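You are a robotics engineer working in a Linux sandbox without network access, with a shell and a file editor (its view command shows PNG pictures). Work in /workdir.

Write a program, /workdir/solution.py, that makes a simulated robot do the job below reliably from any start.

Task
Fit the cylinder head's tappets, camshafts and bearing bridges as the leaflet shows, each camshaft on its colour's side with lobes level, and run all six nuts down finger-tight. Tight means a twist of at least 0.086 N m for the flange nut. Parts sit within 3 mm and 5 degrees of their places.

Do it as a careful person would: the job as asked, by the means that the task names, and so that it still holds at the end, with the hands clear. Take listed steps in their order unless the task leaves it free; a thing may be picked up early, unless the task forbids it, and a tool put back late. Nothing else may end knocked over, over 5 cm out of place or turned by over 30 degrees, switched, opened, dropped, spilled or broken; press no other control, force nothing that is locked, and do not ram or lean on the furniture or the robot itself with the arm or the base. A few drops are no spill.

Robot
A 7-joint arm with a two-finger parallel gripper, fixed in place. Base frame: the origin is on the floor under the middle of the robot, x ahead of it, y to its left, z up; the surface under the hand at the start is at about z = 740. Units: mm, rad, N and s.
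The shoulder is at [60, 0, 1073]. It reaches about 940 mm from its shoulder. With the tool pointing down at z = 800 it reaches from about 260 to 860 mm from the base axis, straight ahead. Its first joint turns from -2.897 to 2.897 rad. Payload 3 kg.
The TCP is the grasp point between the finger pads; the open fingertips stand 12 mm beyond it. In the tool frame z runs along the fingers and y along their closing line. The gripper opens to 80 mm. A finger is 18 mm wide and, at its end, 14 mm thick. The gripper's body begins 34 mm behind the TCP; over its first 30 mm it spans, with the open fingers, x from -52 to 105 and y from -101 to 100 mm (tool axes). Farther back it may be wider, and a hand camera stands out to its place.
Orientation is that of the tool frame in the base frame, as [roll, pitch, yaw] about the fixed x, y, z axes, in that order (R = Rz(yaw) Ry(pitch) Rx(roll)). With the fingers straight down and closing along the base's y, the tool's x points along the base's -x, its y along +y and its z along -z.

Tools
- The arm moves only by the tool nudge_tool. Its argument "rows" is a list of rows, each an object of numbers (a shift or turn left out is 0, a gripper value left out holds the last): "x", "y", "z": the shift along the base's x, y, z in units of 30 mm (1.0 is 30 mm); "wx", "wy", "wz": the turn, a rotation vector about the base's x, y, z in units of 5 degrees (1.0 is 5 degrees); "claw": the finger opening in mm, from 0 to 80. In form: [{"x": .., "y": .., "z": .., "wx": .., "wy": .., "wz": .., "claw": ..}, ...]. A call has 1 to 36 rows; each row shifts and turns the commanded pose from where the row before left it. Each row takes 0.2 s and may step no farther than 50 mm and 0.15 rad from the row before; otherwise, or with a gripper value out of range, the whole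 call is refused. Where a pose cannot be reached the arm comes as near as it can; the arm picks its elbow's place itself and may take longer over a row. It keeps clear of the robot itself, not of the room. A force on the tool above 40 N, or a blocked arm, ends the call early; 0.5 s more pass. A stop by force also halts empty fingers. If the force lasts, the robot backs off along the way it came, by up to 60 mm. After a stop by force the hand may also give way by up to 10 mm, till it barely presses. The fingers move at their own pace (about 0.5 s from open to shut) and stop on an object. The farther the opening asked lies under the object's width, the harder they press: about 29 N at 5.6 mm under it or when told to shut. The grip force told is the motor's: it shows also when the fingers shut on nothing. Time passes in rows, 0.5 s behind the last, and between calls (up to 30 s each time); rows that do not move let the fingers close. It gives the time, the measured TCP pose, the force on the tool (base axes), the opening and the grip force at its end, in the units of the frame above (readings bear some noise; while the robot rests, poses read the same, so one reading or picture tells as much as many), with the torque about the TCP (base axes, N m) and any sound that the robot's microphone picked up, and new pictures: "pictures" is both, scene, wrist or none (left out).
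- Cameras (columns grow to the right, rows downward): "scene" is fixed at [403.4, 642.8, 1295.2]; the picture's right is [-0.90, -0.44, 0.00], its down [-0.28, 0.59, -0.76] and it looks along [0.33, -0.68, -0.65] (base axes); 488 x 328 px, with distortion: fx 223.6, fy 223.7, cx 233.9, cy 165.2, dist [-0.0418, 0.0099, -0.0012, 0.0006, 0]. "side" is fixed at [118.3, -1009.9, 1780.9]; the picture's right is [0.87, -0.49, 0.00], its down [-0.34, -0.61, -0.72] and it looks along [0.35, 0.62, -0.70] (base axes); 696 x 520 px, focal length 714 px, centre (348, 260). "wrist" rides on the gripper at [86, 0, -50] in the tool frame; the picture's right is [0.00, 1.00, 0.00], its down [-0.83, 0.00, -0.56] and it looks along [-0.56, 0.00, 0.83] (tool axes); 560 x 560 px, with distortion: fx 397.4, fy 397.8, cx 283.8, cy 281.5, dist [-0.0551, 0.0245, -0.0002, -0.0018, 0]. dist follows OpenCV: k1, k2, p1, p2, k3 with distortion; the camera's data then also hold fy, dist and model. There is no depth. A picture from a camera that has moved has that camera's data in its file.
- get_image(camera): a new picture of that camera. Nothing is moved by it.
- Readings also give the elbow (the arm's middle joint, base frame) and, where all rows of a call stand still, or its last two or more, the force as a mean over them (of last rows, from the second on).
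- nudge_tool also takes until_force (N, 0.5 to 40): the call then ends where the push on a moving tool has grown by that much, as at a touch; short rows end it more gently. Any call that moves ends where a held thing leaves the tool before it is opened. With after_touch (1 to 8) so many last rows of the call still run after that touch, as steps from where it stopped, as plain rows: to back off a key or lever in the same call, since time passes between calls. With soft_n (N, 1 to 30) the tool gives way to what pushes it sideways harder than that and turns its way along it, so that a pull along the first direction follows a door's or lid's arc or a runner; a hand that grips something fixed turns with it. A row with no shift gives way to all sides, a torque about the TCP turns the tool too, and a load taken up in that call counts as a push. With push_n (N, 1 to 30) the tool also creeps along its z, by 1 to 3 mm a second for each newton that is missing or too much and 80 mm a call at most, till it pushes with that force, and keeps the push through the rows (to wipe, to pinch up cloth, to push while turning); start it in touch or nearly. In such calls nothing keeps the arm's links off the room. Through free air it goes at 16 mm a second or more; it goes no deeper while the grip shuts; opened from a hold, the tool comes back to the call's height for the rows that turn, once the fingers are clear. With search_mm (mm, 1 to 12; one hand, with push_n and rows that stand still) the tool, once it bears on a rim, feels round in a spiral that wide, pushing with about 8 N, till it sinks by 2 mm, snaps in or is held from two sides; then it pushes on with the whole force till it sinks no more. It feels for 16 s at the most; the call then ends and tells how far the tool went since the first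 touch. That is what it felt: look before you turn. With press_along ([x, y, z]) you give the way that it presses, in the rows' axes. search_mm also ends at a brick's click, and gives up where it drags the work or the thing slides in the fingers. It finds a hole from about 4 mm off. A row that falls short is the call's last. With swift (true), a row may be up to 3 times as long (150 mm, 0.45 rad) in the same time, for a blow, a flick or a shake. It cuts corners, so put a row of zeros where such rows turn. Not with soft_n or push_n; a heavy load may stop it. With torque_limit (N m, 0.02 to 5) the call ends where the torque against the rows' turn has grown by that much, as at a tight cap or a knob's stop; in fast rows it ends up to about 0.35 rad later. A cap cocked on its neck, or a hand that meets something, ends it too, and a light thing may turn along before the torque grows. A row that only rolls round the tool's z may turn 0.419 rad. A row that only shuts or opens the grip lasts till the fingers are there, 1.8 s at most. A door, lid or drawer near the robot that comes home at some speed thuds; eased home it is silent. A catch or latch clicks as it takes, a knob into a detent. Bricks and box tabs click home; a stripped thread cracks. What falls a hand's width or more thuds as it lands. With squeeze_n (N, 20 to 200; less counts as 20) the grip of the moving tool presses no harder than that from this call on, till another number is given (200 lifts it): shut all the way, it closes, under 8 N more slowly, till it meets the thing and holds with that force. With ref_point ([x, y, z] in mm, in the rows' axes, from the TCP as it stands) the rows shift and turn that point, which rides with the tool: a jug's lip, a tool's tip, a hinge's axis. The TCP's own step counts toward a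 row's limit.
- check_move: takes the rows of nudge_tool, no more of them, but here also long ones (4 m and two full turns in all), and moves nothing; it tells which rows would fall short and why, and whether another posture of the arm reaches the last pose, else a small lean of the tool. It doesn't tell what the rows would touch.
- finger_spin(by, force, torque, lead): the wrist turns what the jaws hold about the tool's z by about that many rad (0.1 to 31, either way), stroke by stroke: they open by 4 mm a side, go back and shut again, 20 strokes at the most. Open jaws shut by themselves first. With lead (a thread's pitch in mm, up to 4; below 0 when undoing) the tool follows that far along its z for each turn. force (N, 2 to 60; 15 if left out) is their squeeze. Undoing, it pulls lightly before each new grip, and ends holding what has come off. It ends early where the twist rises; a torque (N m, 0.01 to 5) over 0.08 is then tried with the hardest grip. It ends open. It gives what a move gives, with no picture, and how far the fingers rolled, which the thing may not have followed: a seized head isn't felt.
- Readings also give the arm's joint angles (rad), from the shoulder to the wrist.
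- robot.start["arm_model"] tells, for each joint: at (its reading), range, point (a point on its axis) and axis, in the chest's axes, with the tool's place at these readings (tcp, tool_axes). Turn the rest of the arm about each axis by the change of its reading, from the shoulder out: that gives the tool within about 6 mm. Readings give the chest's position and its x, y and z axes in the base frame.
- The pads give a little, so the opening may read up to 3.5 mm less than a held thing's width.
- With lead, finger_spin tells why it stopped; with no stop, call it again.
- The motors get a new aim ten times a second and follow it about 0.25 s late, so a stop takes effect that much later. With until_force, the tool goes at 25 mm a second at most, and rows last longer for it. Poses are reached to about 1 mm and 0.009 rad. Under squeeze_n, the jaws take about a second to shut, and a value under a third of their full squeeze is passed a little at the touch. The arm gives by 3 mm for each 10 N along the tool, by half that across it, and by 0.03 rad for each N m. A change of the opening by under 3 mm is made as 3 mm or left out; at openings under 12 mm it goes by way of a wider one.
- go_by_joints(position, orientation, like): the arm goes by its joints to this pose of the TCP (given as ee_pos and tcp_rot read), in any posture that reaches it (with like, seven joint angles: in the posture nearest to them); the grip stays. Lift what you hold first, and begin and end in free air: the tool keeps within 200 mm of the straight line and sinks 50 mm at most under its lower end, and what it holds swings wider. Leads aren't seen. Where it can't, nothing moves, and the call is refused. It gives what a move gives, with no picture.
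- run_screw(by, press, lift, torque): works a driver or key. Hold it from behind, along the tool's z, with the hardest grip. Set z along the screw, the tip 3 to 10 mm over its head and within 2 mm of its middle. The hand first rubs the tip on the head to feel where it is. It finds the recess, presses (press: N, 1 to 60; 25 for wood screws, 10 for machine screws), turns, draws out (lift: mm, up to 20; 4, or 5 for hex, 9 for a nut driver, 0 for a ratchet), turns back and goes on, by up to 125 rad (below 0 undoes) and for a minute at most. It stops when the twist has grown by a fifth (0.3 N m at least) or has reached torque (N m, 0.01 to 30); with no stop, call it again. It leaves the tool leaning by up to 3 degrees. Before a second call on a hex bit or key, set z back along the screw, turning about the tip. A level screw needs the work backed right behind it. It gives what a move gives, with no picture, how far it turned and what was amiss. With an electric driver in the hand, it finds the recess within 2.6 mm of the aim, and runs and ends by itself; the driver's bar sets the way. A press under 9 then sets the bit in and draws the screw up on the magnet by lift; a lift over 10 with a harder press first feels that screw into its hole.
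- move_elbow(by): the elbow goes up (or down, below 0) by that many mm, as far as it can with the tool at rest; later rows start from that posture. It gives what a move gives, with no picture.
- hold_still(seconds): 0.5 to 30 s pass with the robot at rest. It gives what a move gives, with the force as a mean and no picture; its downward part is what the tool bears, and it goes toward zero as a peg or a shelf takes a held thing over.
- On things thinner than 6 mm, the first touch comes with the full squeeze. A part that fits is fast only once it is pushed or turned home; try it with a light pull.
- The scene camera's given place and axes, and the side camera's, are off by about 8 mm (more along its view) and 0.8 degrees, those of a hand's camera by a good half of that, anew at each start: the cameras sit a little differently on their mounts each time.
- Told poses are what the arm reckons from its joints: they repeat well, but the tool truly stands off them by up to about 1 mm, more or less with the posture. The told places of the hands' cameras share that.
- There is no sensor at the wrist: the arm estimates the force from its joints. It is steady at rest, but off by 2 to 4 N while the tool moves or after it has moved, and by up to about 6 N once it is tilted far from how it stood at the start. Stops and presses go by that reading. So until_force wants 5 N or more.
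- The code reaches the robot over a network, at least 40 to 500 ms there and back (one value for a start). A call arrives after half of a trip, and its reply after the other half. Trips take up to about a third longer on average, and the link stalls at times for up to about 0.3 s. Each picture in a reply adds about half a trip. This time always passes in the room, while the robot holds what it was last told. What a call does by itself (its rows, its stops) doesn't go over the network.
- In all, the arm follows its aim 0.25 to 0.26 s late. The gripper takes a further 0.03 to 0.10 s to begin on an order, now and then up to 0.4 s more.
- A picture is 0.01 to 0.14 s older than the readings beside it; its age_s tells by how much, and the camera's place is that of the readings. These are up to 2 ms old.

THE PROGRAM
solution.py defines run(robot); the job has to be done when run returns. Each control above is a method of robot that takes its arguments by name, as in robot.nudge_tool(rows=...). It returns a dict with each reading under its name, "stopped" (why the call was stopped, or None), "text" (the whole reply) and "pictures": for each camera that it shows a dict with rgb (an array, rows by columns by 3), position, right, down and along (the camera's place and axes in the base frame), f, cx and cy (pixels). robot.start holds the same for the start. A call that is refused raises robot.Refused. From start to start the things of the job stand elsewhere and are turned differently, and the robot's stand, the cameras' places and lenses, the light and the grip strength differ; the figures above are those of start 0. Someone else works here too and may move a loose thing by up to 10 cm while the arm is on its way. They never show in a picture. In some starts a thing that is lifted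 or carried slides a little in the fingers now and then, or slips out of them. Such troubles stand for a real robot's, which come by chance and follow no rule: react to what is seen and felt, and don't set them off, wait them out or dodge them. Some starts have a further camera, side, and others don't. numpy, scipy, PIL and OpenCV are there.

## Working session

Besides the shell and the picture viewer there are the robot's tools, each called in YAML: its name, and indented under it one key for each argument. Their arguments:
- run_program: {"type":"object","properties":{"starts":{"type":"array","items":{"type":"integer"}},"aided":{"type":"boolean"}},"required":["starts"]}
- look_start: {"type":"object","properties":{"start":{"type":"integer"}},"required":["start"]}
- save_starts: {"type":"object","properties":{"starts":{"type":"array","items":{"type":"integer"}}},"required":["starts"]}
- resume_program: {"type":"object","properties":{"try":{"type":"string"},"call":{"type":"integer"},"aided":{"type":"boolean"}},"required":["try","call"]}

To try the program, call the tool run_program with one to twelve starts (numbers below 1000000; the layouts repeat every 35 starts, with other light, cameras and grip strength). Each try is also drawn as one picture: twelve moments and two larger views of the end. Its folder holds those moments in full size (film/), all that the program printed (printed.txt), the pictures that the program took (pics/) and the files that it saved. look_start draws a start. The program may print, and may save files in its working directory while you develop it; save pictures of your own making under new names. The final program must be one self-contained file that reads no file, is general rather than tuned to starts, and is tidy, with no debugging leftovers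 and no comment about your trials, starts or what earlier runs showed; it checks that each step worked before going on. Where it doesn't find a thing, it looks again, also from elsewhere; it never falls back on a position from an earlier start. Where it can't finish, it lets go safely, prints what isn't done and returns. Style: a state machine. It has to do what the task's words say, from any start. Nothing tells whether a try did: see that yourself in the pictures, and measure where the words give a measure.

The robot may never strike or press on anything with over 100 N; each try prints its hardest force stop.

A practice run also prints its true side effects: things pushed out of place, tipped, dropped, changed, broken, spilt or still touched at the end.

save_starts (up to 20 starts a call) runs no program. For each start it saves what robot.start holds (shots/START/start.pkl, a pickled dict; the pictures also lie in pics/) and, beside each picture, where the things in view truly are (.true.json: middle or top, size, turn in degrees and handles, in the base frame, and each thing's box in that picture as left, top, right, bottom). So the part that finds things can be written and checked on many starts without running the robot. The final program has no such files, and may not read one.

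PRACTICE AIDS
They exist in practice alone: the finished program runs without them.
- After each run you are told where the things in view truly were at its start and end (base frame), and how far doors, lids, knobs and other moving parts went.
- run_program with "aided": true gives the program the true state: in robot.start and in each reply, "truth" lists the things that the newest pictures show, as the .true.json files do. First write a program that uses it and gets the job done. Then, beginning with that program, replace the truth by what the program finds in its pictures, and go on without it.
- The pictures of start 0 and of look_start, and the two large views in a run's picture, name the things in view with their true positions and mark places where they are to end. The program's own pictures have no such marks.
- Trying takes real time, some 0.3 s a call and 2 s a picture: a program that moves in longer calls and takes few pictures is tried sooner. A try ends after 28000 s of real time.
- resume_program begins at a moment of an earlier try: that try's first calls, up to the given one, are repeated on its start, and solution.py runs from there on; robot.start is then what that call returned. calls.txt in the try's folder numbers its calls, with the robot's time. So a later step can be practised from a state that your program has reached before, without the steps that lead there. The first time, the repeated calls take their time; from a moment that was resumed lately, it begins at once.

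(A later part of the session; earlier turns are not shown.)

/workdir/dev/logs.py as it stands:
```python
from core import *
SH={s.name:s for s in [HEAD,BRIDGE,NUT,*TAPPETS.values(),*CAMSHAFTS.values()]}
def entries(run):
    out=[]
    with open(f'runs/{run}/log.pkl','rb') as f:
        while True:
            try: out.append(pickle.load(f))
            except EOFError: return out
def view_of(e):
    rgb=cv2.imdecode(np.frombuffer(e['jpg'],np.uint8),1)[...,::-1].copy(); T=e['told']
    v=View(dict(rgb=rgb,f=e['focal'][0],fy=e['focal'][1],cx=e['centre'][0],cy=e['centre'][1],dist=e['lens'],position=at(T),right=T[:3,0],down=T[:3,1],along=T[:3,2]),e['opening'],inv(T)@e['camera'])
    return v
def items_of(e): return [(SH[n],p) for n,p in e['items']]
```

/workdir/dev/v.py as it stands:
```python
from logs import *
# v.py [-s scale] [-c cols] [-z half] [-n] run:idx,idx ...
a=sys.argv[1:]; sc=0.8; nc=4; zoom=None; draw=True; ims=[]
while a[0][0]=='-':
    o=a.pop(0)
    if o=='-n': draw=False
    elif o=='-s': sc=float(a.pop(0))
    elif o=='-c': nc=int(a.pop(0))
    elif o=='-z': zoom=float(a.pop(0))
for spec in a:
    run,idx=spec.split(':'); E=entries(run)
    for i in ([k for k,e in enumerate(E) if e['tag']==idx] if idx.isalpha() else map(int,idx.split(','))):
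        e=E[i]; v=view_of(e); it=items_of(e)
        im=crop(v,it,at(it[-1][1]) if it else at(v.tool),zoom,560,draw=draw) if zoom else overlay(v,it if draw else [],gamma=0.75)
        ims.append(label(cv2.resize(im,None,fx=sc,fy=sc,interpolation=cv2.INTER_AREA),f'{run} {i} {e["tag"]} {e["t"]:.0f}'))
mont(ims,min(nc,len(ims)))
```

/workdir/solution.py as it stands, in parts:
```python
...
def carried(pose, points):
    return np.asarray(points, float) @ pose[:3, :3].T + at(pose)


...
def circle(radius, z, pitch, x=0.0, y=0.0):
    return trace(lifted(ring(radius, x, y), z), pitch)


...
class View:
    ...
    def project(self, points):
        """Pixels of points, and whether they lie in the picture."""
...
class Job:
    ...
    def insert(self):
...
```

```bash
cd /workdir && cat src/c_vision.py; cat dev/hooks.py
```

```text
# ---------------------------------------------------------------- vision

MOUNT = frame((86.3, 0, -50.8), Y, (-0.827, 0, -0.5622), (-0.5622, 0, 0.827))
MOUNT_PLAY, HEAD_PLAY = (5, 5, 5, 0.01, 0.01, 0.01), (8, 8, 2, 0, 0, 0.05)
CLOSING_IN = (5, 4, 3, 3, 2, 2)    # how far from a shape's edges, in pixels, those of the picture are sought


class View:
    """One picture with its camera; for the hand's camera also the tool's pose and the fingers."""

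    def __init__(self, picture, opening=None, correction=np.eye(4)):
        self.rgb = picture['rgb']
        self.tones = cv2.GaussianBlur(np.sqrt(self.rgb.astype(np.float32) + 8) * 16, (0, 0), 0.6)
        self.focal = np.array([picture['f'], picture.get('fy', picture['f'])])
        self.centre = np.array([picture['cx'], picture['cy']])
        self.lens = np.array(picture.get('dist', [0] * 5), float)
        self.told = frame(picture['position'], picture['right'], picture['down'], picture['along'])
        self.camera = self.told @ correction
        self.tool = self.told @ inv(MOUNT)
        self.opening = opening  #dev
        self.fingers = self.silhouette(corners_of(hand_shape(opening)[0], self.tool) if opening is not None else ())

    def project(self, points):
        """Pixels of points, and whether they lie in the picture."""
        local = (points - at(self.camera)) @ self.camera[:3, :3]
        x, y = (np.clip(local[..., i] / np.maximum(local[..., 2], 1), -1.5, 1.5) for i in (0, 1))
        k1, k2, p1, p2, k3 = self.lens
        r = x * x + y * y
        gain = 1 + r * (k1 + r * (k2 + r * k3))
        pixels = np.stack([x * gain + 2 * p1 * x * y + p2 * (r + 2 * x * x),
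                           y * gain + 2 * p2 * x * y + p1 * (r + 2 * y * y)], -1) * self.focal + self.centre
        size = np.array(self.rgb.shape[1::-1])
        return pixels, (local[..., 2] > 10) & np.all((pixels > 3) & (pixels < size - 4), -1)

    def silhouette(self, bodies):
        """A mask of the pixels that show convex bodies, which are given by their corners."""
        mask = np.zeros(self.rgb.shape[:2], np.uint8)
        for corners in bodies:
            outline = cv2.convexHull(self.project(corners)[0].astype(np.int32))
            cv2.fillConvexPoly(mask, outline, 1)
            cv2.polylines(mask, [outline], True, 1, 7)
        return mask

    def blinded(self, pixels, blinds=()):
        """Which pixels show the fingers, or one of the convex bodies `blinds`."""
        return self.sample(self.fingers | self.silhouette(blinds) if blinds else self.fingers, pixels) > 0

    def shows(self, points, covers=()):
        """Which points are in the picture, and hidden neither by the fingers nor by (shape, pose) covers."""
        pixels, shown = self.project(points)
        shown &= ~self.blinded(pixels)
        for shape, pose in covers:
            if shown.any():
                back = inv(pose)
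                shown[shown] = ~shape.hides(carried(back, points[shown]), carried(back, at(self.camera)), 0.3)
        return shown

    @staticmethod
    def sample(image, pixels):
        where = [pixels[..., 1], pixels[..., 0]]
        if image.ndim == 2:
            return ndimage.map_coordinates(image, where, order=0, mode='nearest')
        return np.stack([ndimage.map_coordinates(image[..., i], where, order=1, mode='nearest') for i in range(3)], -1)

    def edge_offsets(self, pixels, normals, reach):
        """Along each normal, the offset in pixels of the likeliest edge within reach, and its contrast."""
        steps = np.arange(-reach - 1, reach + 1.01, 0.5)
        profile = self.sample(self.tones, pixels[:, None] + steps[None, :, None] * normals[:, None])
        slope = norm(profile[:, 2:] - profile[:, :-2], axis=2) / np.sqrt(3)
        peak = (slope[:, 1:-1] >= slope[:, :-2]) & (slope[:, 1:-1] > slope[:, 2:])
        merit = peak * slope[:, 1:-1] * np.exp(-(steps[2:-2] / reach) ** 2)
        best, rows = merit.argmax(1) + 1, np.arange(len(pixels))
        before, top, after = (slope[rows, best + i] for i in (-1, 0, 1))
        offsets = steps[best + 1] + 0.25 * (before - after) / np.minimum(before - 2 * top + after, -1e-6)
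        return offsets, np.where(merit.max(1) > 0, top, 0)


def measure_edges(shape, pose, view, reach, covers):
    """Compares a shape's edges with a picture: points, pixels per mm across them, offsets and contrasts."""
    edges = traced_in(pose, shape.edges(carried(inv(pose), at(view.camera))))
    edges = edges[view.shows(edges[:, 0], covers)]
    points = edges[:, 0]
    pixels = view.project(points)[0]
    jacobian = np.stack([view.project(points + 0.05 * axis)[0] - pixels for axis in (X, Y, Z)], -1) / 0.05
    tangents = unit(np.einsum('nij,nj->ni', jacobian, edges[:, 1]))
    normals = np.c_[-tangents[:, 1], tangents[:, 0]]
    offsets, contrasts = view.edge_offsets(pixels, normals, reach)
    return points, np.einsum('ni,nij->nj', normals, jacobian), offsets, contrasts


def weights_of(offsets, contrasts, reach):
    return (contrasts > 4) * np.minimum(contrasts / 16, 1) / (1 + (offsets / max(0.4, reach / 4)) ** 2)


def twist_rows(points, gradients, pose):
    """How the edge offsets change with a shift and a turn in the axes of a pose."""
    moments = np.cross(points - at(pose), gradients)
    return np.c_[gradients @ pose[:3, :3], moments @ pose[:3, :3]]


def twisted(twist):
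    return shift(*twist[:3]) @ turn(twist[3:])


def fit(shape, pose, views, freedom, reaches, covers=(), pivot=None):
    """Moves a shape onto its edges in the pictures. Returns its pose and the share of its edges that are found.

    `freedom` gives how far each of the three shifts and three turns may be expected to go (0 holds it),
    in the frame `pivot`, which is the shape's own by default.
    """
    freedom, gone = np.asarray(freedom, float), np.zeros(6)
    pivot = pose if pivot is None else pivot
    riding = inv(pivot) @ pose
    found = np.zeros(0)
    for reach in reaches:
        points, gradients, offsets, contrasts = (np.concatenate(column) for column in zip(
            *(measure_edges(shape, pivot @ riding, view, reach, covers) for view in views)))
        rows = twist_rows(points, gradients, pivot) * freedom
        weighted = rows.T * weights_of(offsets, contrasts, reach)
        step = np.linalg.solve(weighted @ rows + 2 * np.eye(6), weighted @ offsets - 2 * gone)
        gone += step
        pivot = pivot @ twisted(step * freedom)
        slack = 0.5 + 0.15 * norm(gradients, axis=1)
        found = (np.abs(offsets - rows @ step) < slack) * np.clip(contrasts / 4 - 0.7, 0, 1)
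    return pivot @ riding, found.sum() / max(len(found), 0.25 * len(shape.curves))


def twists(x=(0,), y=(0,), z=(0,), roll=(0,), pitch=(0,), yaw=(0,)):
    """All combinations of some shifts and of some turns, which are given in degrees."""
    return np.array(list(product(x, y, z, roll, pitch, yaw))) * [1, 1, 1, DEG, DEG, DEG]


def best_fit(shape, pose, views, freedom, starts, covers=(), pivot=None, reluctance=0.004):
    """The best of the fits that begin at a pose displaced by each of the twists `starts`, in the frame `pivot`.

    Each mm of displacement counts against a fit as much as the share `reluctance` of its edges.
    """
    pivot = pose if pivot is None else pivot

    def tried(start, reaches):
        found, quality = fit(shape, start, views, freedom, reaches, covers, start @ inv(pose) @ pivot)
        change = inv(pivot) @ found @ inv(pose) @ pivot
        return quality - reluctance * norm(at(change)) - 0.15 * norm(turn_of(change)[:2]), found, quality

    rough = sorted((tried(pivot @ twisted(start) @ inv(pivot) @ pose, (7, 5, 3)) for start in starts), key=lambda r: -r[0])
    return max((tried(found, CLOSING_IN) for _, found, _ in rough[:4]), key=lambda r: r[0])[1:]


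def reconcile(head, views):
    """Finds the head in each picture by itself. Then shifts it and the camera's mount so that the pictures agree."""
    marks = lifted(oblong(-80, 80, -60, 60), 10)
    yaws = heading(head[:, 0]) + np.arange(-8, 9, 2) * DEG
    sightings = []
    for view in views:
        pose = Plan([view], at(head), 200, 2).seek(HEAD, shift(z=DECK), yaws, 1)[0][1]
        pose = fit(HEAD, pose, [view], (4, 4, 6, 0.01, 0.01, 0.02), (6, 6, 5, 4, 3, 3, 2))[0]
        sightings.append(view.project(carried(pose, marks))[0])

    def misfit(values):
        mount, moved = (values * np.r_[MOUNT_PLAY, HEAD_PLAY]).reshape(2, 6)
        for view in views:
            view.camera = view.told @ twisted(mount)
        shown = [view.project(carried(head @ twisted(moved), marks))[0] for view in views]
        return np.r_[np.ravel(shown) - np.ravel(sightings), 0.5 * values]

    values = optimize.least_squares(misfit, np.zeros(12), loss='soft_l1').x
    misfit(values)
    return head @ twisted(values[6:] * HEAD_PLAY)


def calibrate(head, marks, views, reaches):
    """Refines the head's pose and the way that the hand camera truly sits on its mount.

    `marks` are (shape, pose) of round things on the bench that serve as further landmarks.
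    """
    correction = inv(views[0].told) @ views[0].camera
    poses = [head] + [pose for _, pose in marks]
    freedom = np.r_[MOUNT_PLAY, HEAD_PLAY, np.tile([3, 3, 0.3, 0, 0, 0], len(marks))]
    for reach in reaches:
        matrix, vector = np.eye(len(freedom)), np.zeros(len(freedom))
        vector[:6] = -np.r_[at(correction), turn_of(correction)] / freedom[:6]
        for view in views:
            for i, shape in enumerate([HEAD] + [shape for shape, _ in marks]):
                covers = [(HEAD, poses[0])] if i else []
                points, gradients, offsets, contrasts = measure_edges(shape, poses[i], view, reach, covers)
                rows = np.zeros((len(points), len(freedom)))
                rows[:, :6] = -twist_rows(points, gradients, view.camera)
                rows[:, 6 * i + 6:6 * i + 12] = twist_rows(points, gradients, poses[i])
                rows *= freedom
                weighted = rows.T * weights_of(offsets, contrasts, reach)
                matrix += weighted @ rows
                vector += weighted @ offsets
        steps = (np.linalg.solve(matrix, vector) * freedom).reshape(-1, 6)
        correction = correction @ twisted(steps[0])
        poses = [pose @ twisted(step) for pose, step in zip(poses, steps[1:])]
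        for view in views:
            view.camera = view.told @ correction
    return poses[0], correction


def tints(rgb, ground):
    """How far colours are blue, red, grey, wooden and dark against the ground's brightness, from 0 to 1."""
    r, g, b = np.moveaxis(rgb.astype(np.float32) + 6, -1, 0)
    return {'blue': np.clip(((b - r) / (b + r) - 0.08) / 0.15, 0, 1),
            'red': np.clip(((r - g) / (r + g) - 0.7 * np.abs(g - b) / (g + b) - 0.08) / 0.15, 0, 1),
            'grey': np.clip((0.28 - (r - b) / (r + b)) / 0.12, 0, 1),
            'wood': np.clip(((r - b) / (r + b) - 0.12) / 0.1, 0, 1),
            'dark': np.clip((0.75 - g / (ground + 6)) / 0.3, 0, 1),
            'light': np.clip((g / (ground + 6) - 0.35) / 0.3, 0, 1)}


class Plan:
    """The pictures laid onto a level plane: a grid of edge directions and tints in which shapes are sought."""

    def __init__(self, views, centre, half, step, blinds=()):
        self.step, self.z = step, centre[2]
        self.origin = np.array(centre[:2]) - half
        self.eye = np.mean([at(view.camera) for view in views], 0)
        run = np.arange(0, 2 * half, step)
        self.points = np.stack(np.broadcast_arrays(
            self.origin[0] + run[:, None], self.origin[1] + run[None, :], self.z), -1)
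        self.seen, self.layers = np.zeros(self.points.shape[:2]), {}
        for view in views:
            self.add(view, blinds)
        self.layers = {name: layer / np.maximum(self.seen, 1) for name, layer in self.layers.items()}

    def add(self, view, blinds):
        pixels, shown = view.project(self.points)
        shown &= ~view.blinded(pixels, blinds)
        if shown.sum() < 50:
            return
        pixels = pixels.astype(np.float32)
        spread = np.median(norm(np.diff(pixels, axis=0), axis=-1)[shown[1:]])
        rgb, tones = (cv2.remap(cv2.GaussianBlur(image, (0, 0), 0.3 + 0.35 * spread), pixels, None, cv2.INTER_LINEAR)
                      for image in (view.rgb, view.tones))
        slope = np.gradient(tones, axis=0) + 1j * np.gradient(tones, axis=1)
        energy = ndimage.gaussian_filter((np.abs(slope) ** 2).mean(-1), 0.7)
        floor = 6 + 4 * np.median(energy[shown])
        ground = ndimage.grey_closing(ndimage.uniform_filter(rgb[..., 1].astype(np.float32), 3), int(36 / self.step))
        layers = tints(rgb, ground)
        layers['edge'] = ndimage.gaussian_filter((slope ** 2).mean(-1), 0.7) / (energy + floor)
        for name, layer in layers.items():
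            self.layers[name] = self.layers.get(name, 0) + layer * shown
        self.seen += shown

    def covers(self, point, radius):
        """Whether the pictures show all the plane round a point."""
        cells = np.rint((point[:2] + ring(radius, corners=8) - self.origin) / self.step).astype(int)
        return bool(np.all((cells >= 0) & (cells < len(self.seen))) and self.seen[tuple(cells.T)].all())

    def match(self, shape, pose, sight):
        """How well a shape, posed relative to the plane and seen along `sight`, matches at each cell."""
        size = int((shape.radius + 12) * 1.5 / self.step)

        def stamp(points, values):
            cells = np.rint((points - points[:, 2:] * sight / sight[2])[:, :2] / self.step).astype(int)
            kernel = np.zeros((2 * size + 1,) * 2, type(values.flat[0]))
            np.add.at(kernel, tuple(np.clip(size - cells, 0, 2 * size).T), values / len(values))
            return kernel

        eye = carried(inv(pose), 1e4 * sight)
        edges = traced_in(pose, shape.edges(eye))
        tangents = edges[:, 1] - edges[:, 1, 2:] * sight / sight[2]
        kernel = stamp(edges[:, 0], -np.exp(-2j * heading(tangents.T)))
        score = signal.fftconvolve(self.layers['edge'], kernel, 'same').real
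        for tint, spots in shape.spots.items():
            spots = np.concatenate(spots)
            spots = carried(pose, spots[~shape.hides(spots, eye)])
            if len(spots):
                kernel = stamp(spots, np.full(len(spots), 0.7 / len(shape.spots)))
                score = score + signal.fftconvolve(self.layers[tint], kernel, 'same')
        return score

    def match_at(self, stance, yaw, places):
        """How well a shape in a stance matches at places off the plane. The plan has to be of one picture."""
        def behind(layer, points):
            x, y, z = (origins[:, i, None] + points[:, i].astype(np.float32) for i in range(3))
            scale = np.float32((self.z - self.eye[2]) / self.step) / np.minimum(z, -1)
            rows, columns = (np.clip(run * scale + np.float32(start), 0, len(self.seen) - 1).astype(np.int32)
                             for run, start in zip((x, y), (self.eye[:2] - self.origin) / self.step + 0.5))
            return self.layers[layer][rows, columns]

        origins, sight = (places - self.eye).astype(np.float32), self.eye - places.mean(0)
        pose = turn(yaw * Z) @ stance.pose
        edges = traced_in(pose, stance.shape.edges(carried(inv(pose), sight)))
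        tangents = edges[:, 1] - edges[:, 1, 2:] * sight / sight[2]
        lines = (behind('edge', edges[:, 0]) @ -np.exp(-2j * heading(tangents.T))).real / max(1, len(edges))
        return lines + np.prod([behind(tint, carried(turn(yaw * Z), spots)).mean(1) for tint, spots in stance.spots.items()], 0)

    def seek(self, shape, rest, yaws, count, sight=Z):
        """The best matching poses of a shape with their scores. `rest` is its pose over the origin."""
        if not self.layers:
            return []
        scores = np.array([self.match(shape, flat(0, 0, -self.z, yaw) @ rest, sight).astype(np.float32) for yaw in yaws])
        best = scores.max(0)
        peaks = np.argwhere(best == ndimage.maximum_filter(best, int(14 / self.step)))
        peaks = peaks[np.argsort(-best[tuple(peaks.T)])[:count]]
        return [(best[i, j], flat(*self.points[i, j, :2], 0, yaws[scores[:, i, j].argmax()]) @ rest) for i, j in peaks]


def sweep(stances, places, views, step, covers):
    """Tries small shapes in each of their stances and yaws at many places. Yields the best (score, pose) pairs of each."""
    tiles = np.unique(places // 100, axis=0, return_inverse=True)[1].ravel()
    batches, seen = [], np.zeros(len(places))
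    for view in views:
        shown = view.shows(places + 12 * Z, covers)
        if shown.any():
            middle = places[shown].mean(0)
            plan = Plan([view], middle, 40 + min(400, 1.3 * np.abs(places[shown] - middle).max()), step)
            batches += [(plan, shown & (tiles == tile)) for tile in np.unique(tiles[shown]) if plan.layers]
            seen += shown
    for stance in stances:
        for yaw in np.array(stance.yaws) * DEG:
            scores = np.zeros(len(places))
            for plan, chosen in batches:
                scores[chosen] += plan.match_at(stance, yaw, places[chosen]) / (seen[chosen] + 0.3)
            for _ in range(5):
                place, score = places[scores.argmax()], scores.max()
                scores[norm(places - place, axis=1) < 14] = 0
                if score > 0.3:
                    yield score, flat(*place, yaw) @ stance.pose


def other_things(views, head):
    """The leaflet and whatever else stands behind the head, as solids in the head's frame: where no wood shows."""
    grid = np.moveaxis(np.mgrid[-750:750:6, 120:520:6], 0, -1).astype(float)
    points = carried(head, np.concatenate([grid, np.full_like(grid[..., :1], -98)], -1))
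    warmths = []
    for view in views:
        r, g, b = np.moveaxis(cv2.GaussianBlur(view.rgb, (0, 0), 1.5).astype(np.float32) + 3, -1, 0)
        warmths.append((r - b) / (r + b) * (r < 1.7 * g))
    wood = np.percentile(warmths, 70)
    seen, bare = np.zeros((2,) + grid.shape[:2], bool)
    for view, warmth in zip(views, warmths):
        pixels, shown = view.project(points)
        shown &= ~view.blinded(pixels, [carried(head, HEAD_BULK)])
        wooden = cv2.morphologyEx((warmth > 0.75 * wood).astype(np.uint8), cv2.MORPH_OPEN, np.ones((13, 13)))
        bare |= shown & (view.sample(wooden, pixels) > 0)
        seen |= shown
    labels, count = ndimage.label(ndimage.binary_opening(seen & ~bare, np.ones((9, 9))))
    solids = []
    for mask in (labels == label for label in range(1, count + 1)):
        front = np.array([grid[i, mask[i].argmax()] for i in np.flatnonzero(mask.any(1))])
        if np.ptp(front[:, 0]) < 250 or np.median(front[:, 1]) > 380:
            solids.append(Prism(hull(grid[mask]), -100, 40))
            continue
        gap = len(front) // 3
        slope = np.median((front[gap:, 1] - front[:-gap, 1]) / (front[gap:, 0] - front[:-gap, 0]))
        foot = flat(0, np.median(front[:, 1] - slope * front[:, 0]) - 9, -100, np.arctan(slope))
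        along = carried(inv(foot), lifted(front, -100))
        along = along[np.abs(along[:, 1]) < 30, 0]
        solids += [Prism(oblong(along.min() - 8, along.max() + 8, height * np.tan(30 * DEG), 260), 0, height + 18, foot)
                   for height in range(0, 270, 18)]
    return solids




import pickle, time as _time
np.set_printoptions(precision=1, suppress=True, linewidth=250)
_clock = [0.0]
def watch(robot):
    for name in ('nudge_tool', 'finger_spin', 'hold_still', 'go_by_joints'):
        def wrapped(f=getattr(robot, name), **k):
            r = f(**k); _clock[0] = r.get('time', _clock[0])
            if r.get('stopped') and 'as much as was asked' not in r['stopped']: note('STOP', r['stopped'][:160], r['ee_pos'], r['force'])
            if 'heard' in r['text'] or 'sound' in r['text']: note('SOUND', [l for l in r['text'].split('\n') if 'heard' in l or 'sound' in l])
            return r
        try: setattr(robot, name, wrapped)
        except Exception as e: print('no wrap', e)
    def image(f=robot.get_image, **k):
        r = f(**k); _truth[0] = r.get('truth'); return r
    robot.get_image = image
_truth = [None]
def six(p): return str(at(p).round(1)) + str((turn_of(p) / DEG).round(1))
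def note(*a):
    with open('notes.txt', 'a') as f: print(f'{_clock[0]:.0f}', *[f'{x:.2f}' if isinstance(x, (float, np.floating)) else x for x in a], file=f)
_kept = [0]
def keep(tag, view, items, **extra):
    d = dict(tag=tag, t=_clock[0], jpg=cv2.imencode('.jpg', view.rgb[..., ::-1], [1, 97, cv2.IMWRITE_JPEG_SAMPLING_FACTOR, cv2.IMWRITE_JPEG_SAMPLING_FACTOR_444])[1].tobytes(), focal=view.focal, centre=view.centre, lens=view.lens, told=view.told, camera=view.camera,
             truth=getattr(view, 'truth', None), opening=view.opening, items=[(it[0].name, it[1]) for it in items], **extra)
    with open('log.pkl', 'ab') as f: pickle.dump(d, f)
    note('  #', _kept[0], tag); _kept[0] += 1
def snapshot(job, kind, spot):
    b = job.bench
    return dict(head=b.head, kind=kind.name, spot=spot, filled=[s.filled for s in b.seats], racks={k.name: p for k, p in b.racks.items()},
                loose=[(p.kind.name, p.pose, p.score, p.fallen) for p in b.loose], aim=job.arm.aim)
def inventory(bench, leads=None):
    for kind in KINDS:
        ps = [p for p in bench.loose if p.kind is kind]
        if (ps or bench.wanted(kind)) and (leads is None or len(ps) != bench.wanted(kind)): note('  have', kind.name, bench.wanted(kind), ' '.join(f'{at(inv(bench.head) @ p.pose)[:2].round()}{p.score:.2f}' for p in ps))
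    if leads is not None: note('  leads', ' | '.join(f'q{p.quality:.2f} s{p.score:.2f} {at(inv(bench.head) @ p.pose).round()} t{np.arccos(p.pose[2, 2]) / DEG:.0f}' for p in leads))
_look = Job.look
def _look2(self):
    v = _look(self); v.truth = _truth[0]; return v
Job.look = _look2
def tilts():
    return ' '.join(f"{t['name'][0]}{t['tilt']}" for t in _truth[0] or () if 'camshaft' in t['name'] and t['centre'][2] > 850)
```

```bash
cd /workdir && sed -n 38,72p src/f_bench.py; ls runs | tail -30; ./n 023_start427 1400 1865 170
```

```text
    def lacks(self, kind):
        return len(self.candidates(kind)) < self.wanted(kind)

    def fitted(self, but=None):
        """The head with what is in it, as (shape, pose) pairs."""
        return [(HEAD, self.head)] + [(seat.kind.shape, self.head @ seat.pose)
                                      for seat in self.seats if seat.filled and seat is not but]

    def terrain(self, but=None, near=None):
        placed = self.fitted() + [(part.kind.shape, part.pose) for part in self.loose if part is not but]
        if near is not None:
            placed = placed[:1] + [(shape, pose) for shape, pose in placed[1:] if norm(at(pose) - near) < shape.radius + 280]
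        racks = [body for pose in self.racks.values() for body in corners_of(RACK, pose)]
        return Terrain(self.others + racks + [body for shape, pose in placed for body in corners_of(shape.solids, pose)])

    def update(self, views, centre, half):
        """Replaces what was known of the loose parts in a square by what the pictures show there."""
        blinds = [carried(self.head, HEAD_BULK)]
        found, gone = [], []
        fixed = Terrain([body for body in self.others if body[:, 2].max() > self.level + 60] + blinds)
        for kind in (kind for kind in KINDS if views and self.wanted(kind)):
            plan = Plan(views, (*centre[:2], self.level + kind.rest + kind.face), half, kind.step, blinds)
            gone += [part for part in self.loose if part.kind is kind and not part.fallen
                     and plan.covers(at(part.pose), kind.shape.radius / 2)]
            for score, pose in plan.seek(kind.shape, shift(z=self.level + kind.rest), kind.yaws, self.wanted(kind) + 4):
                if score > kind.score and fixed.height(at(pose)) < self.level + 5:
                    found.append(Part(kind, pose, score))
        gone = [part for part in gone
                if not any(new.kind is part.kind and norm(at(new.pose) - at(part.pose)) < 13 for new in found)]
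        self.loose = [part for part in self.loose if part not in gone]
        for part in sorted(found, key=lambda part: -part.score - part.kind.shape.radius / 60):
            if not any(overlap(part, other) for other in self.loose):
                self.loose.append(part)
        self.refine(views, [part for part in self.loose if part in found])
016_start373
016_start377
016_start380
017_start390
017_start391
017_start393
017_start397
017_start399
017_start402
017_start404
017_start406
017_start408
017_start409
018_start402
019_start402
020_start373
021_start402
022_start402
023_start420
023_start421
023_start422
023_start423
023_start424
023_start427
023_start429
023_start430
023_start431
023_start433
023_start435
023_start436
1400 grip 12.50 31.90
1401 held nut q0.76 [1.3 -0.1 -0.7][0. -0.1 -0. ] w 12.50
1401 # 176 held
1402 held nut q0.72 [1.2 -0. -0.7][-0. -0.1 0. ] w 12.50
1402 # 177 held
1406 set down [-0.1 0.2 -0.1][0.1 -0. 0.1] [-0.3, -0.6, 4.3]
1409 move nut [175. 0. -94.] fit c1.4 [120. -0. 0.] -> [100. 69. 52.] [-180. -0. -0.]
1410 peek q0.69 [1.1 -0.3 -0.6][-0. 0. -0.7]
1410 # 178 peek
1415 down 8.57 [-0.4 -0.5 -8.5][-0.1 -0.1 0.1]
1416 MISSED nut [174. 0.6 -94.6]
1428 # 179 again
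1428 # 180 again
1428 # 181 again
1428 leads 
1428 move nut [175. 0.3 -94. ] aside c7.7 [148.2 -0. 0. ] -> aside 0.0 [175. 0. -94.] [-175. -0. 0.]
1436 peek q0.74 [-0.3 0.5 -0.2][0. 0. 21.2]
1436 # 182 peek
1436 move nut [174.5 0.1 -94.2] fit c4.5 [119.4 -0. 0. ] -> [100. 69. 52.] [-180. -0. -0.]
1439 peek q0.69 [0.3 0.2 0. ][0. 0. -0.3]
1439 # 183 peek
1444 down 8.40 [-0.5 1. -8.3][0.4 -0.1 -0.4]
1445 MISSED nut [174.2 0.4 -94.2]
1459 # 184 again
1459 # 185 again
1459 # 186 again
1459 have nut 1 
1459 leads q0.00 s1.39 [174. 0. -94.] t0 | q0.63 s2.85 [175. 0. -98.] t177 | q0.54 s1.93 [58. -72. 4.] t99 | q0.51 s1.88 [101. -237. -94.] t122 | q0.51 s1.85 [39. 71. 4.]
1491 examined q0.61 s2.78 [174.8 0.2 -94. ] t2
1491 # 187 examine
1491 # 188 examine
1491 # 189 examine
1491 move nut [174.8 0.2 -94. ] aside c7.9 [118.6 -12. 0. ] -> aside 0.0 [175. 0. -94.] [-165. -12. -0.]
1500 peek q0.70 [-0.7 1.3 -0.8][0. -0. 0.6]
1500 # 190 peek
1504 down 0.00 [-0. -0.1 0. ][-0.6 0.2 0.2]
1504 settled [-0. -0.1 0. ][-0.6 0.2 0.2]
1505 grip 12.50 32.40
1506 held nut q0.81 [1.4 -0.1 -1.2][0. -0.4 -0. ] w 12.50
1506 # 191 held
1508 held nut q0.76 [1.8 -0. -1.4][0. -0.6 -0. ] w 12.50
1508 # 192 held
1513 set down [-0.1 -0.1 -0.5][-0.2 0.4 0.3] [1.1, 1.3, 1.7]
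1515 move nut [175. 0. -94.] fit c3.0 [150. -0. 0.] -> [100. 69. 52.] [-180. -0. -0.]
1516 peek q0.75 [1.4 0.1 -0.5][0. 0. -0.1]
1516 # 193 peek
1521 down 8.05 [-0.2 -0.2 -8. ][0.3 -0.5 -0.4]
1522 MISSED nut [173.6 -0.5 -94.5]
1535 # 194 again
1535 # 195 again
1535 # 196 again
1535 have nut 1 
1535 leads q0.61 s2.78 [174. -0. -94.] t0 | q0.53 s2.68 [175. 0. -98.] t177 | q0.47 s1.85 [139. 175. -94.] t104 | q0.41 s1.74 [69. -71. 5.] t99 | q0.45 s1.73 [50. -72. 4.
1565 examined q0.71 s2.96 [174.6 0.2 -94. ] t1
1565 # 197 examine
1565 # 198 examine
1565 # 199 examine
1565 move nut [174.6 0.2 -94. ] fit c6.1 [145.2 -0. 0. ] -> [100. 69. 52.] [-180. -0. -0.]
1574 peek q0.72 [-0.3 0.5 -0.4][-0. -0. 3.3]
1574 # 200 peek
1579 down 8.70 [0. 0.7 -8.7][-0. 0.3 -0. ]
1580 MISSED nut [174. 0. -94.4]
1594 # 201 again
1594 # 202 again
1594 # 203 again
1594 have nut 1 
1594 leads q0.71 s2.96 [174. 0. -94.] t0 | q0.70 s2.29 [73. -71. 5.] t107 | q0.53 s1.93 [52. -72. 4.] t100 | q0.46 s1.87 [141. 175. -94.] t103 | q0.61 s2.82 [175. -0. -98
1626 examined q0.74 s3.00 [174.7 -0.1 -93.8] t0
1626 # 204 examine
1626 # 205 examine
1626 # 206 examine
1626 move nut [174.7 -0.1 -94. ] aside c8.3 [136.3 -0. 0. ] -> aside 0.0 [175. 35. -94.] [-175. -0. 0.]
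1640 squared [0.353, -0.353, 0.01, 2.138, 0.003, 1.358, -0.789]
1644 peek q0.68 [-0.2 0.6 -0.4][-0. 0. 3.]
1644 # 207 peek
1649 down 8.22 [0.6 -0.5 -8.2][0.3 -0.3 -0. ]
1650 MISSED nut [174.1 -0.1 -94.4]
1664 # 208 again
1664 # 209 again
1664 # 210 again
1664 have nut 1 
1664 leads q0.74 s3.00 [174. -0. -94.] t0 | q0.44 s1.83 [140. 175. -95.] t103 | q0.45 s1.82 [59. -72. 5.] t99 | q0.31 s1.67 [53. -2. 6.] t104 | q0.38 s1.63 [13. -70. 7.] 
1695 examined q0.37 s1.23 [140.2 3.9 -27.2] t94
1695 # 211 examine
1695 # 212 examine
1695 # 213 examine
1710 examined q0.44 s1.78 [138.2 174. -93.4] t101 | q0.42 s1.57 [136.6 158.1 -93.5] t101 | q0.43 s1.43 [140.3 193.7 -93.4] t101 | q0.40 s1.36 [142. 210.5 -93.6] t101 | q0
1710 # 214 examine
1710 # 215 examine
1710 # 216 examine
1731 examined q0.55 s1.81 [55.8 -90.8 -18. ] t101 | q0.31 s1.39 [58. -73.8 6.9] t98 | q0.34 s1.36 [13.1 -70.1 7.2] t114 | q0.32 s1.34 [25.2 -75.3 4.5] t95 | q0.33 s1.34 [
1731 # 217 examine
1731 # 218 examine
1731 # 219 examine
1750 examined q0.26 s1.20 [77.9 -28.6 16. ] t102
1750 # 220 examine
1750 # 221 examine
1750 # 222 examine
1768 examined q0.59 s2.15 [-23.4 -76.7 5.9] t108 | q0.33 s1.55 [24. -75.4 4.8] t92 | q0.27 s1.21 [16.6 -51.4 41.6] t103 | q0.30 s1.20 [11.3 -51.3 6. ] t99 | q0.21 s1.20 [
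1768 # 223 examine
1768 # 224 examine
1768 # 225 examine
1791 squared [0.145, -0.351, -0.002, 2.135, -0.005, 1.36, -0.787]
1809 # 226 search
1809 # 227 search
1809 # 228 search
1809 # 229 search
1809 # 230 search
1809 # 231 search
1809 # 232 search
1809 # 233 search
1809 have nut 1 [-23. -77.]2.15 [175. 1.]1.28
1809 leads 
1833 # 234 search
1833 # 235 search
1833 # 236 search
1833 # 237 search
1833 # 238 search
1833 # 239 search
1833 # 240 search
1833 # 241 search
1833 have nut 1 [-23. -77.]2.15 [175. 1.]1.28
1833 leads 
1861 # 242 search
1861 # 243 search
1861 # 244 search
1861 # 245 search
1861 # 246 search
1861 # 247 search
1861 # 248 search
1861 # 249 search
1861 have nut 1 [-23. -77.]2.15 [175. 1.]1.28
1861 leads 
```

```bash
cd /workdir && ./n 023_start427 0 130 200 | grep -E "cal|have" ; ./n 023_start427 1340 1400 170; python3 dev/v.py -s 1 -c 3 023_start427:178,179,180,181,187,188
```

```text
30 cal [477.5 336.3 840. ][0. 0. -45.] [1.2 -2.1 9.8][0.2 -0. -0.4]
50 cal [477.5 336.3 839.6][0. 0. -45.] [0.8 -2.5 10.2][0.1 0. -0.4]
50 # 0 cal
50 # 1 cal
50 # 2 cal
50 # 3 cal
50 # 4 cal
50 have blue camshaft 1 [331. 80.]0.81
50 have red camshaft 1 [339. 153.]0.85
50 have bridge 3 [-392. -129.]1.59 [-312. -101.]1.57 [-188. -130.]1.46
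50 have blue tappet 4 [-434. 28.]1.58 [-268. 25.]1.57 [-349. 165.]1.56 [-183. 91.]1.52
50 have red tappet 4 [-331. 14.]1.58 [-425. 89.]1.58 [-331. 65.]1.56 [-155. 10.]1.52
50 have nut 6 [308. -31.]1.43 [343. -88.]1.39 [247. -7.]1.37 [172. -2.]1.35 [199. -160.]1.32 [313. -177.]1.31
106 have blue tappet 4 [-268. 25.]1.57 [-349. 165.]1.56 [-183. 91.]1.52
1369 spin rolled 18.9 left 0.1 gap 1.68 [0.5 -0.1 -1.7][None
1389 STOP the twist at the wrist rose to the torque asked for [499.3, 216.2, 902.0] [0.8, 0.0, -0.1]
1389 spin rolled 0.6 left 0.0 gap -0.22 [0.5 -0.3 0.2][the twist at the wrist rose to the torque asked for
1391 head q0.26 [-0.2 -0.2 0.1][0. 0. 0.]
1391 verify nut q0.94 [-0.2 -0.2 0.1][0. 0. -0.2] 
1391 # 174 verify
1391 move nut [172.1 -2. -94. ] aside c7.2 [111. -12. 0.] -> aside 0.0 [175. 0. -94.] [165. -12. 0.]
1395 peek q0.75 [0.5 1.3 -0.8][0. 0. 1.5]
1395 # 175 peek
1399 down 0.00 [-0.2 0.1 -0.6][-0.1 0.1 -0.2]
1399 settled [-0.2 0.1 -0.6][-0.1 0.1 -0.2]
1400 grip 12.50 31.90
```

View /workdir/pics/a.png

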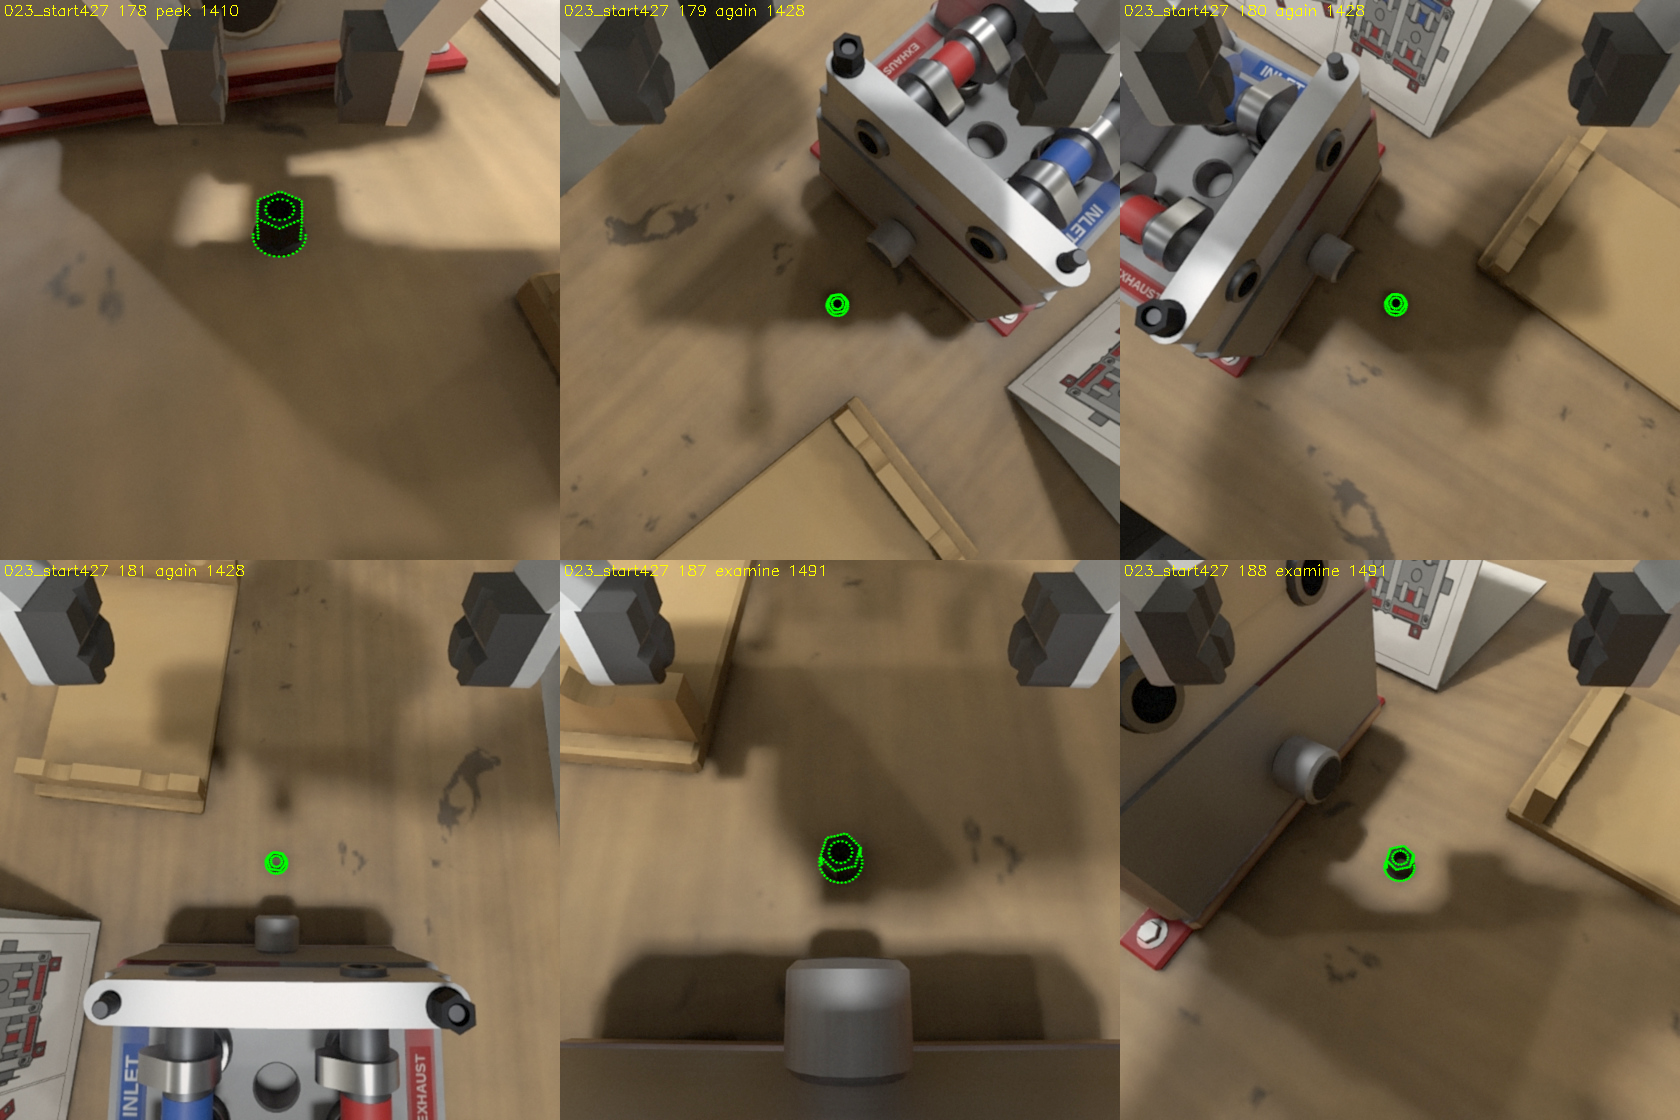

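```bash
cd /workdir && cat dev/logs.py | head -40; cat > dev/t_boss.py <<'EOF'
import sys; sys.path.insert(0,'/workdir'); sys.path.insert(0,'/workdir/dev')
from logs import *
import solution as S, numpy as np, cv2
es = entries('023_start427')
ims=[]
for i in (179,180,187,188,189,181):
    e = es[i]; v = view_of(e); head = e['head']
    im = cv2.resize(v.rgb[...,::-1].copy(), None, fx=2, fy=2, interpolation=cv2.INTER_CUBIC)
    zc, r, x1 = map(float, sys.argv[1:4])
    for x in (109, x1):
        a = np.linspace(0, 2*np.pi, 40)
        pts = np.c_[np.full(40,x), r*np.cos(a), zc + r*np.sin(a)]
        px = v.project(S.carried(head, pts))[0]*2+0.5
        for p in px: cv2.circle(im, tuple(np.rint(p).astype(int)), 1, (0,255,0), -1)
    c = (v.project(S.carried(head, [[122,0,zc]]))[0][0]*2).astype(int)
    im = cv2.copyMakeBorder(im, 200,200,200,200, 0)
    ims.append(im[c[1]:c[1]+400, c[0]:c[0]+400])
cv2.imwrite('/workdir/pics/a.png', np.vstack([np.hstack(ims[:3]), np.hstack(ims[3:])]))
EOF
python3 dev/t_boss.py -49 14 135
```

```text
from core import *
SH={s.name:s for s in [HEAD,BRIDGE,NUT,*TAPPETS.values(),*CAMSHAFTS.values()]}
def entries(run):
    out=[]
    with open(f'runs/{run}/log.pkl','rb') as f:
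        while True:
            try: out.append(pickle.load(f))
            except EOFError: return out
def view_of(e):
    rgb=cv2.imdecode(np.frombuffer(e['jpg'],np.uint8),1)[...,::-1].copy(); T=e['told']
    v=View(dict(rgb=rgb,f=e['focal'][0],fy=e['focal'][1],cx=e['centre'][0],cy=e['centre'][1],dist=e['lens'],position=at(T),right=T[:3,0],down=T[:3,1],along=T[:3,2]),e['opening'],inv(T)@e['camera'])
    return v
def items_of(e): return [(SH[n],p) for n,p in e['items']]
```

View /workdir/pics/a.png

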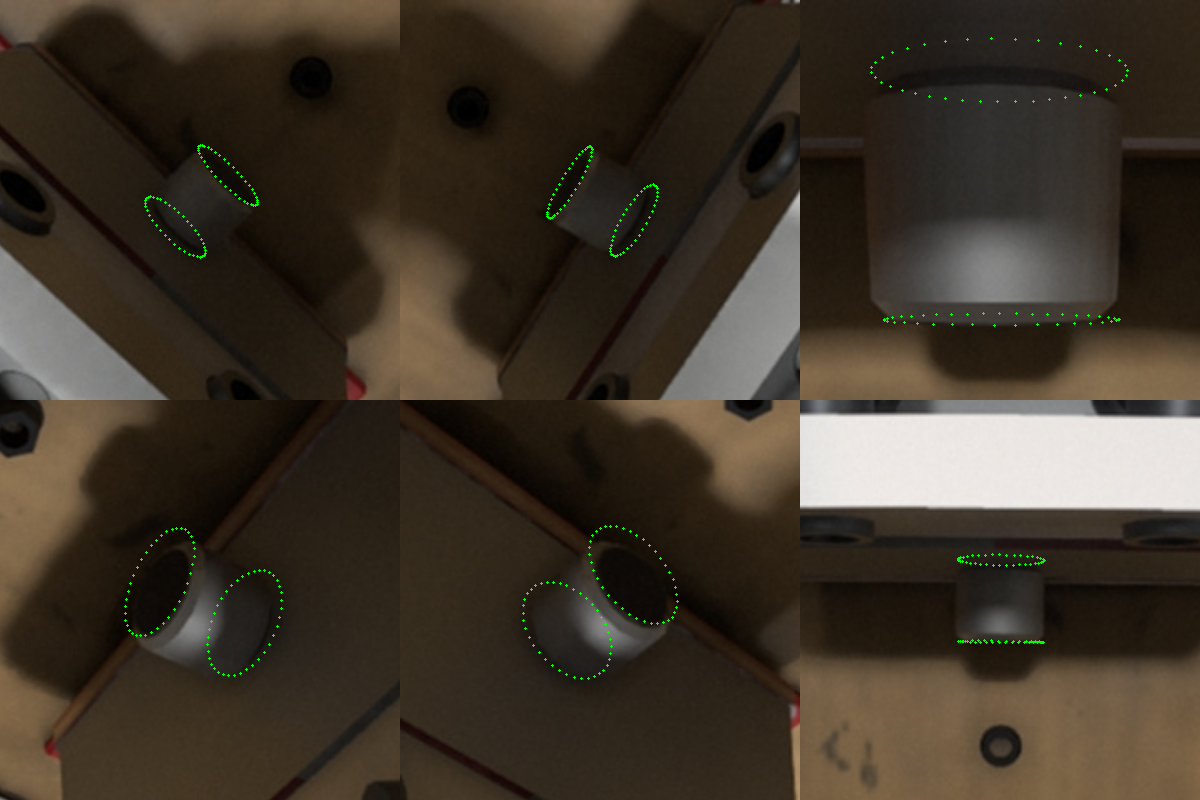

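```bash
cd /workdir && python3 dev/t_boss.py -43 14 135
```

```text
(no output)
```

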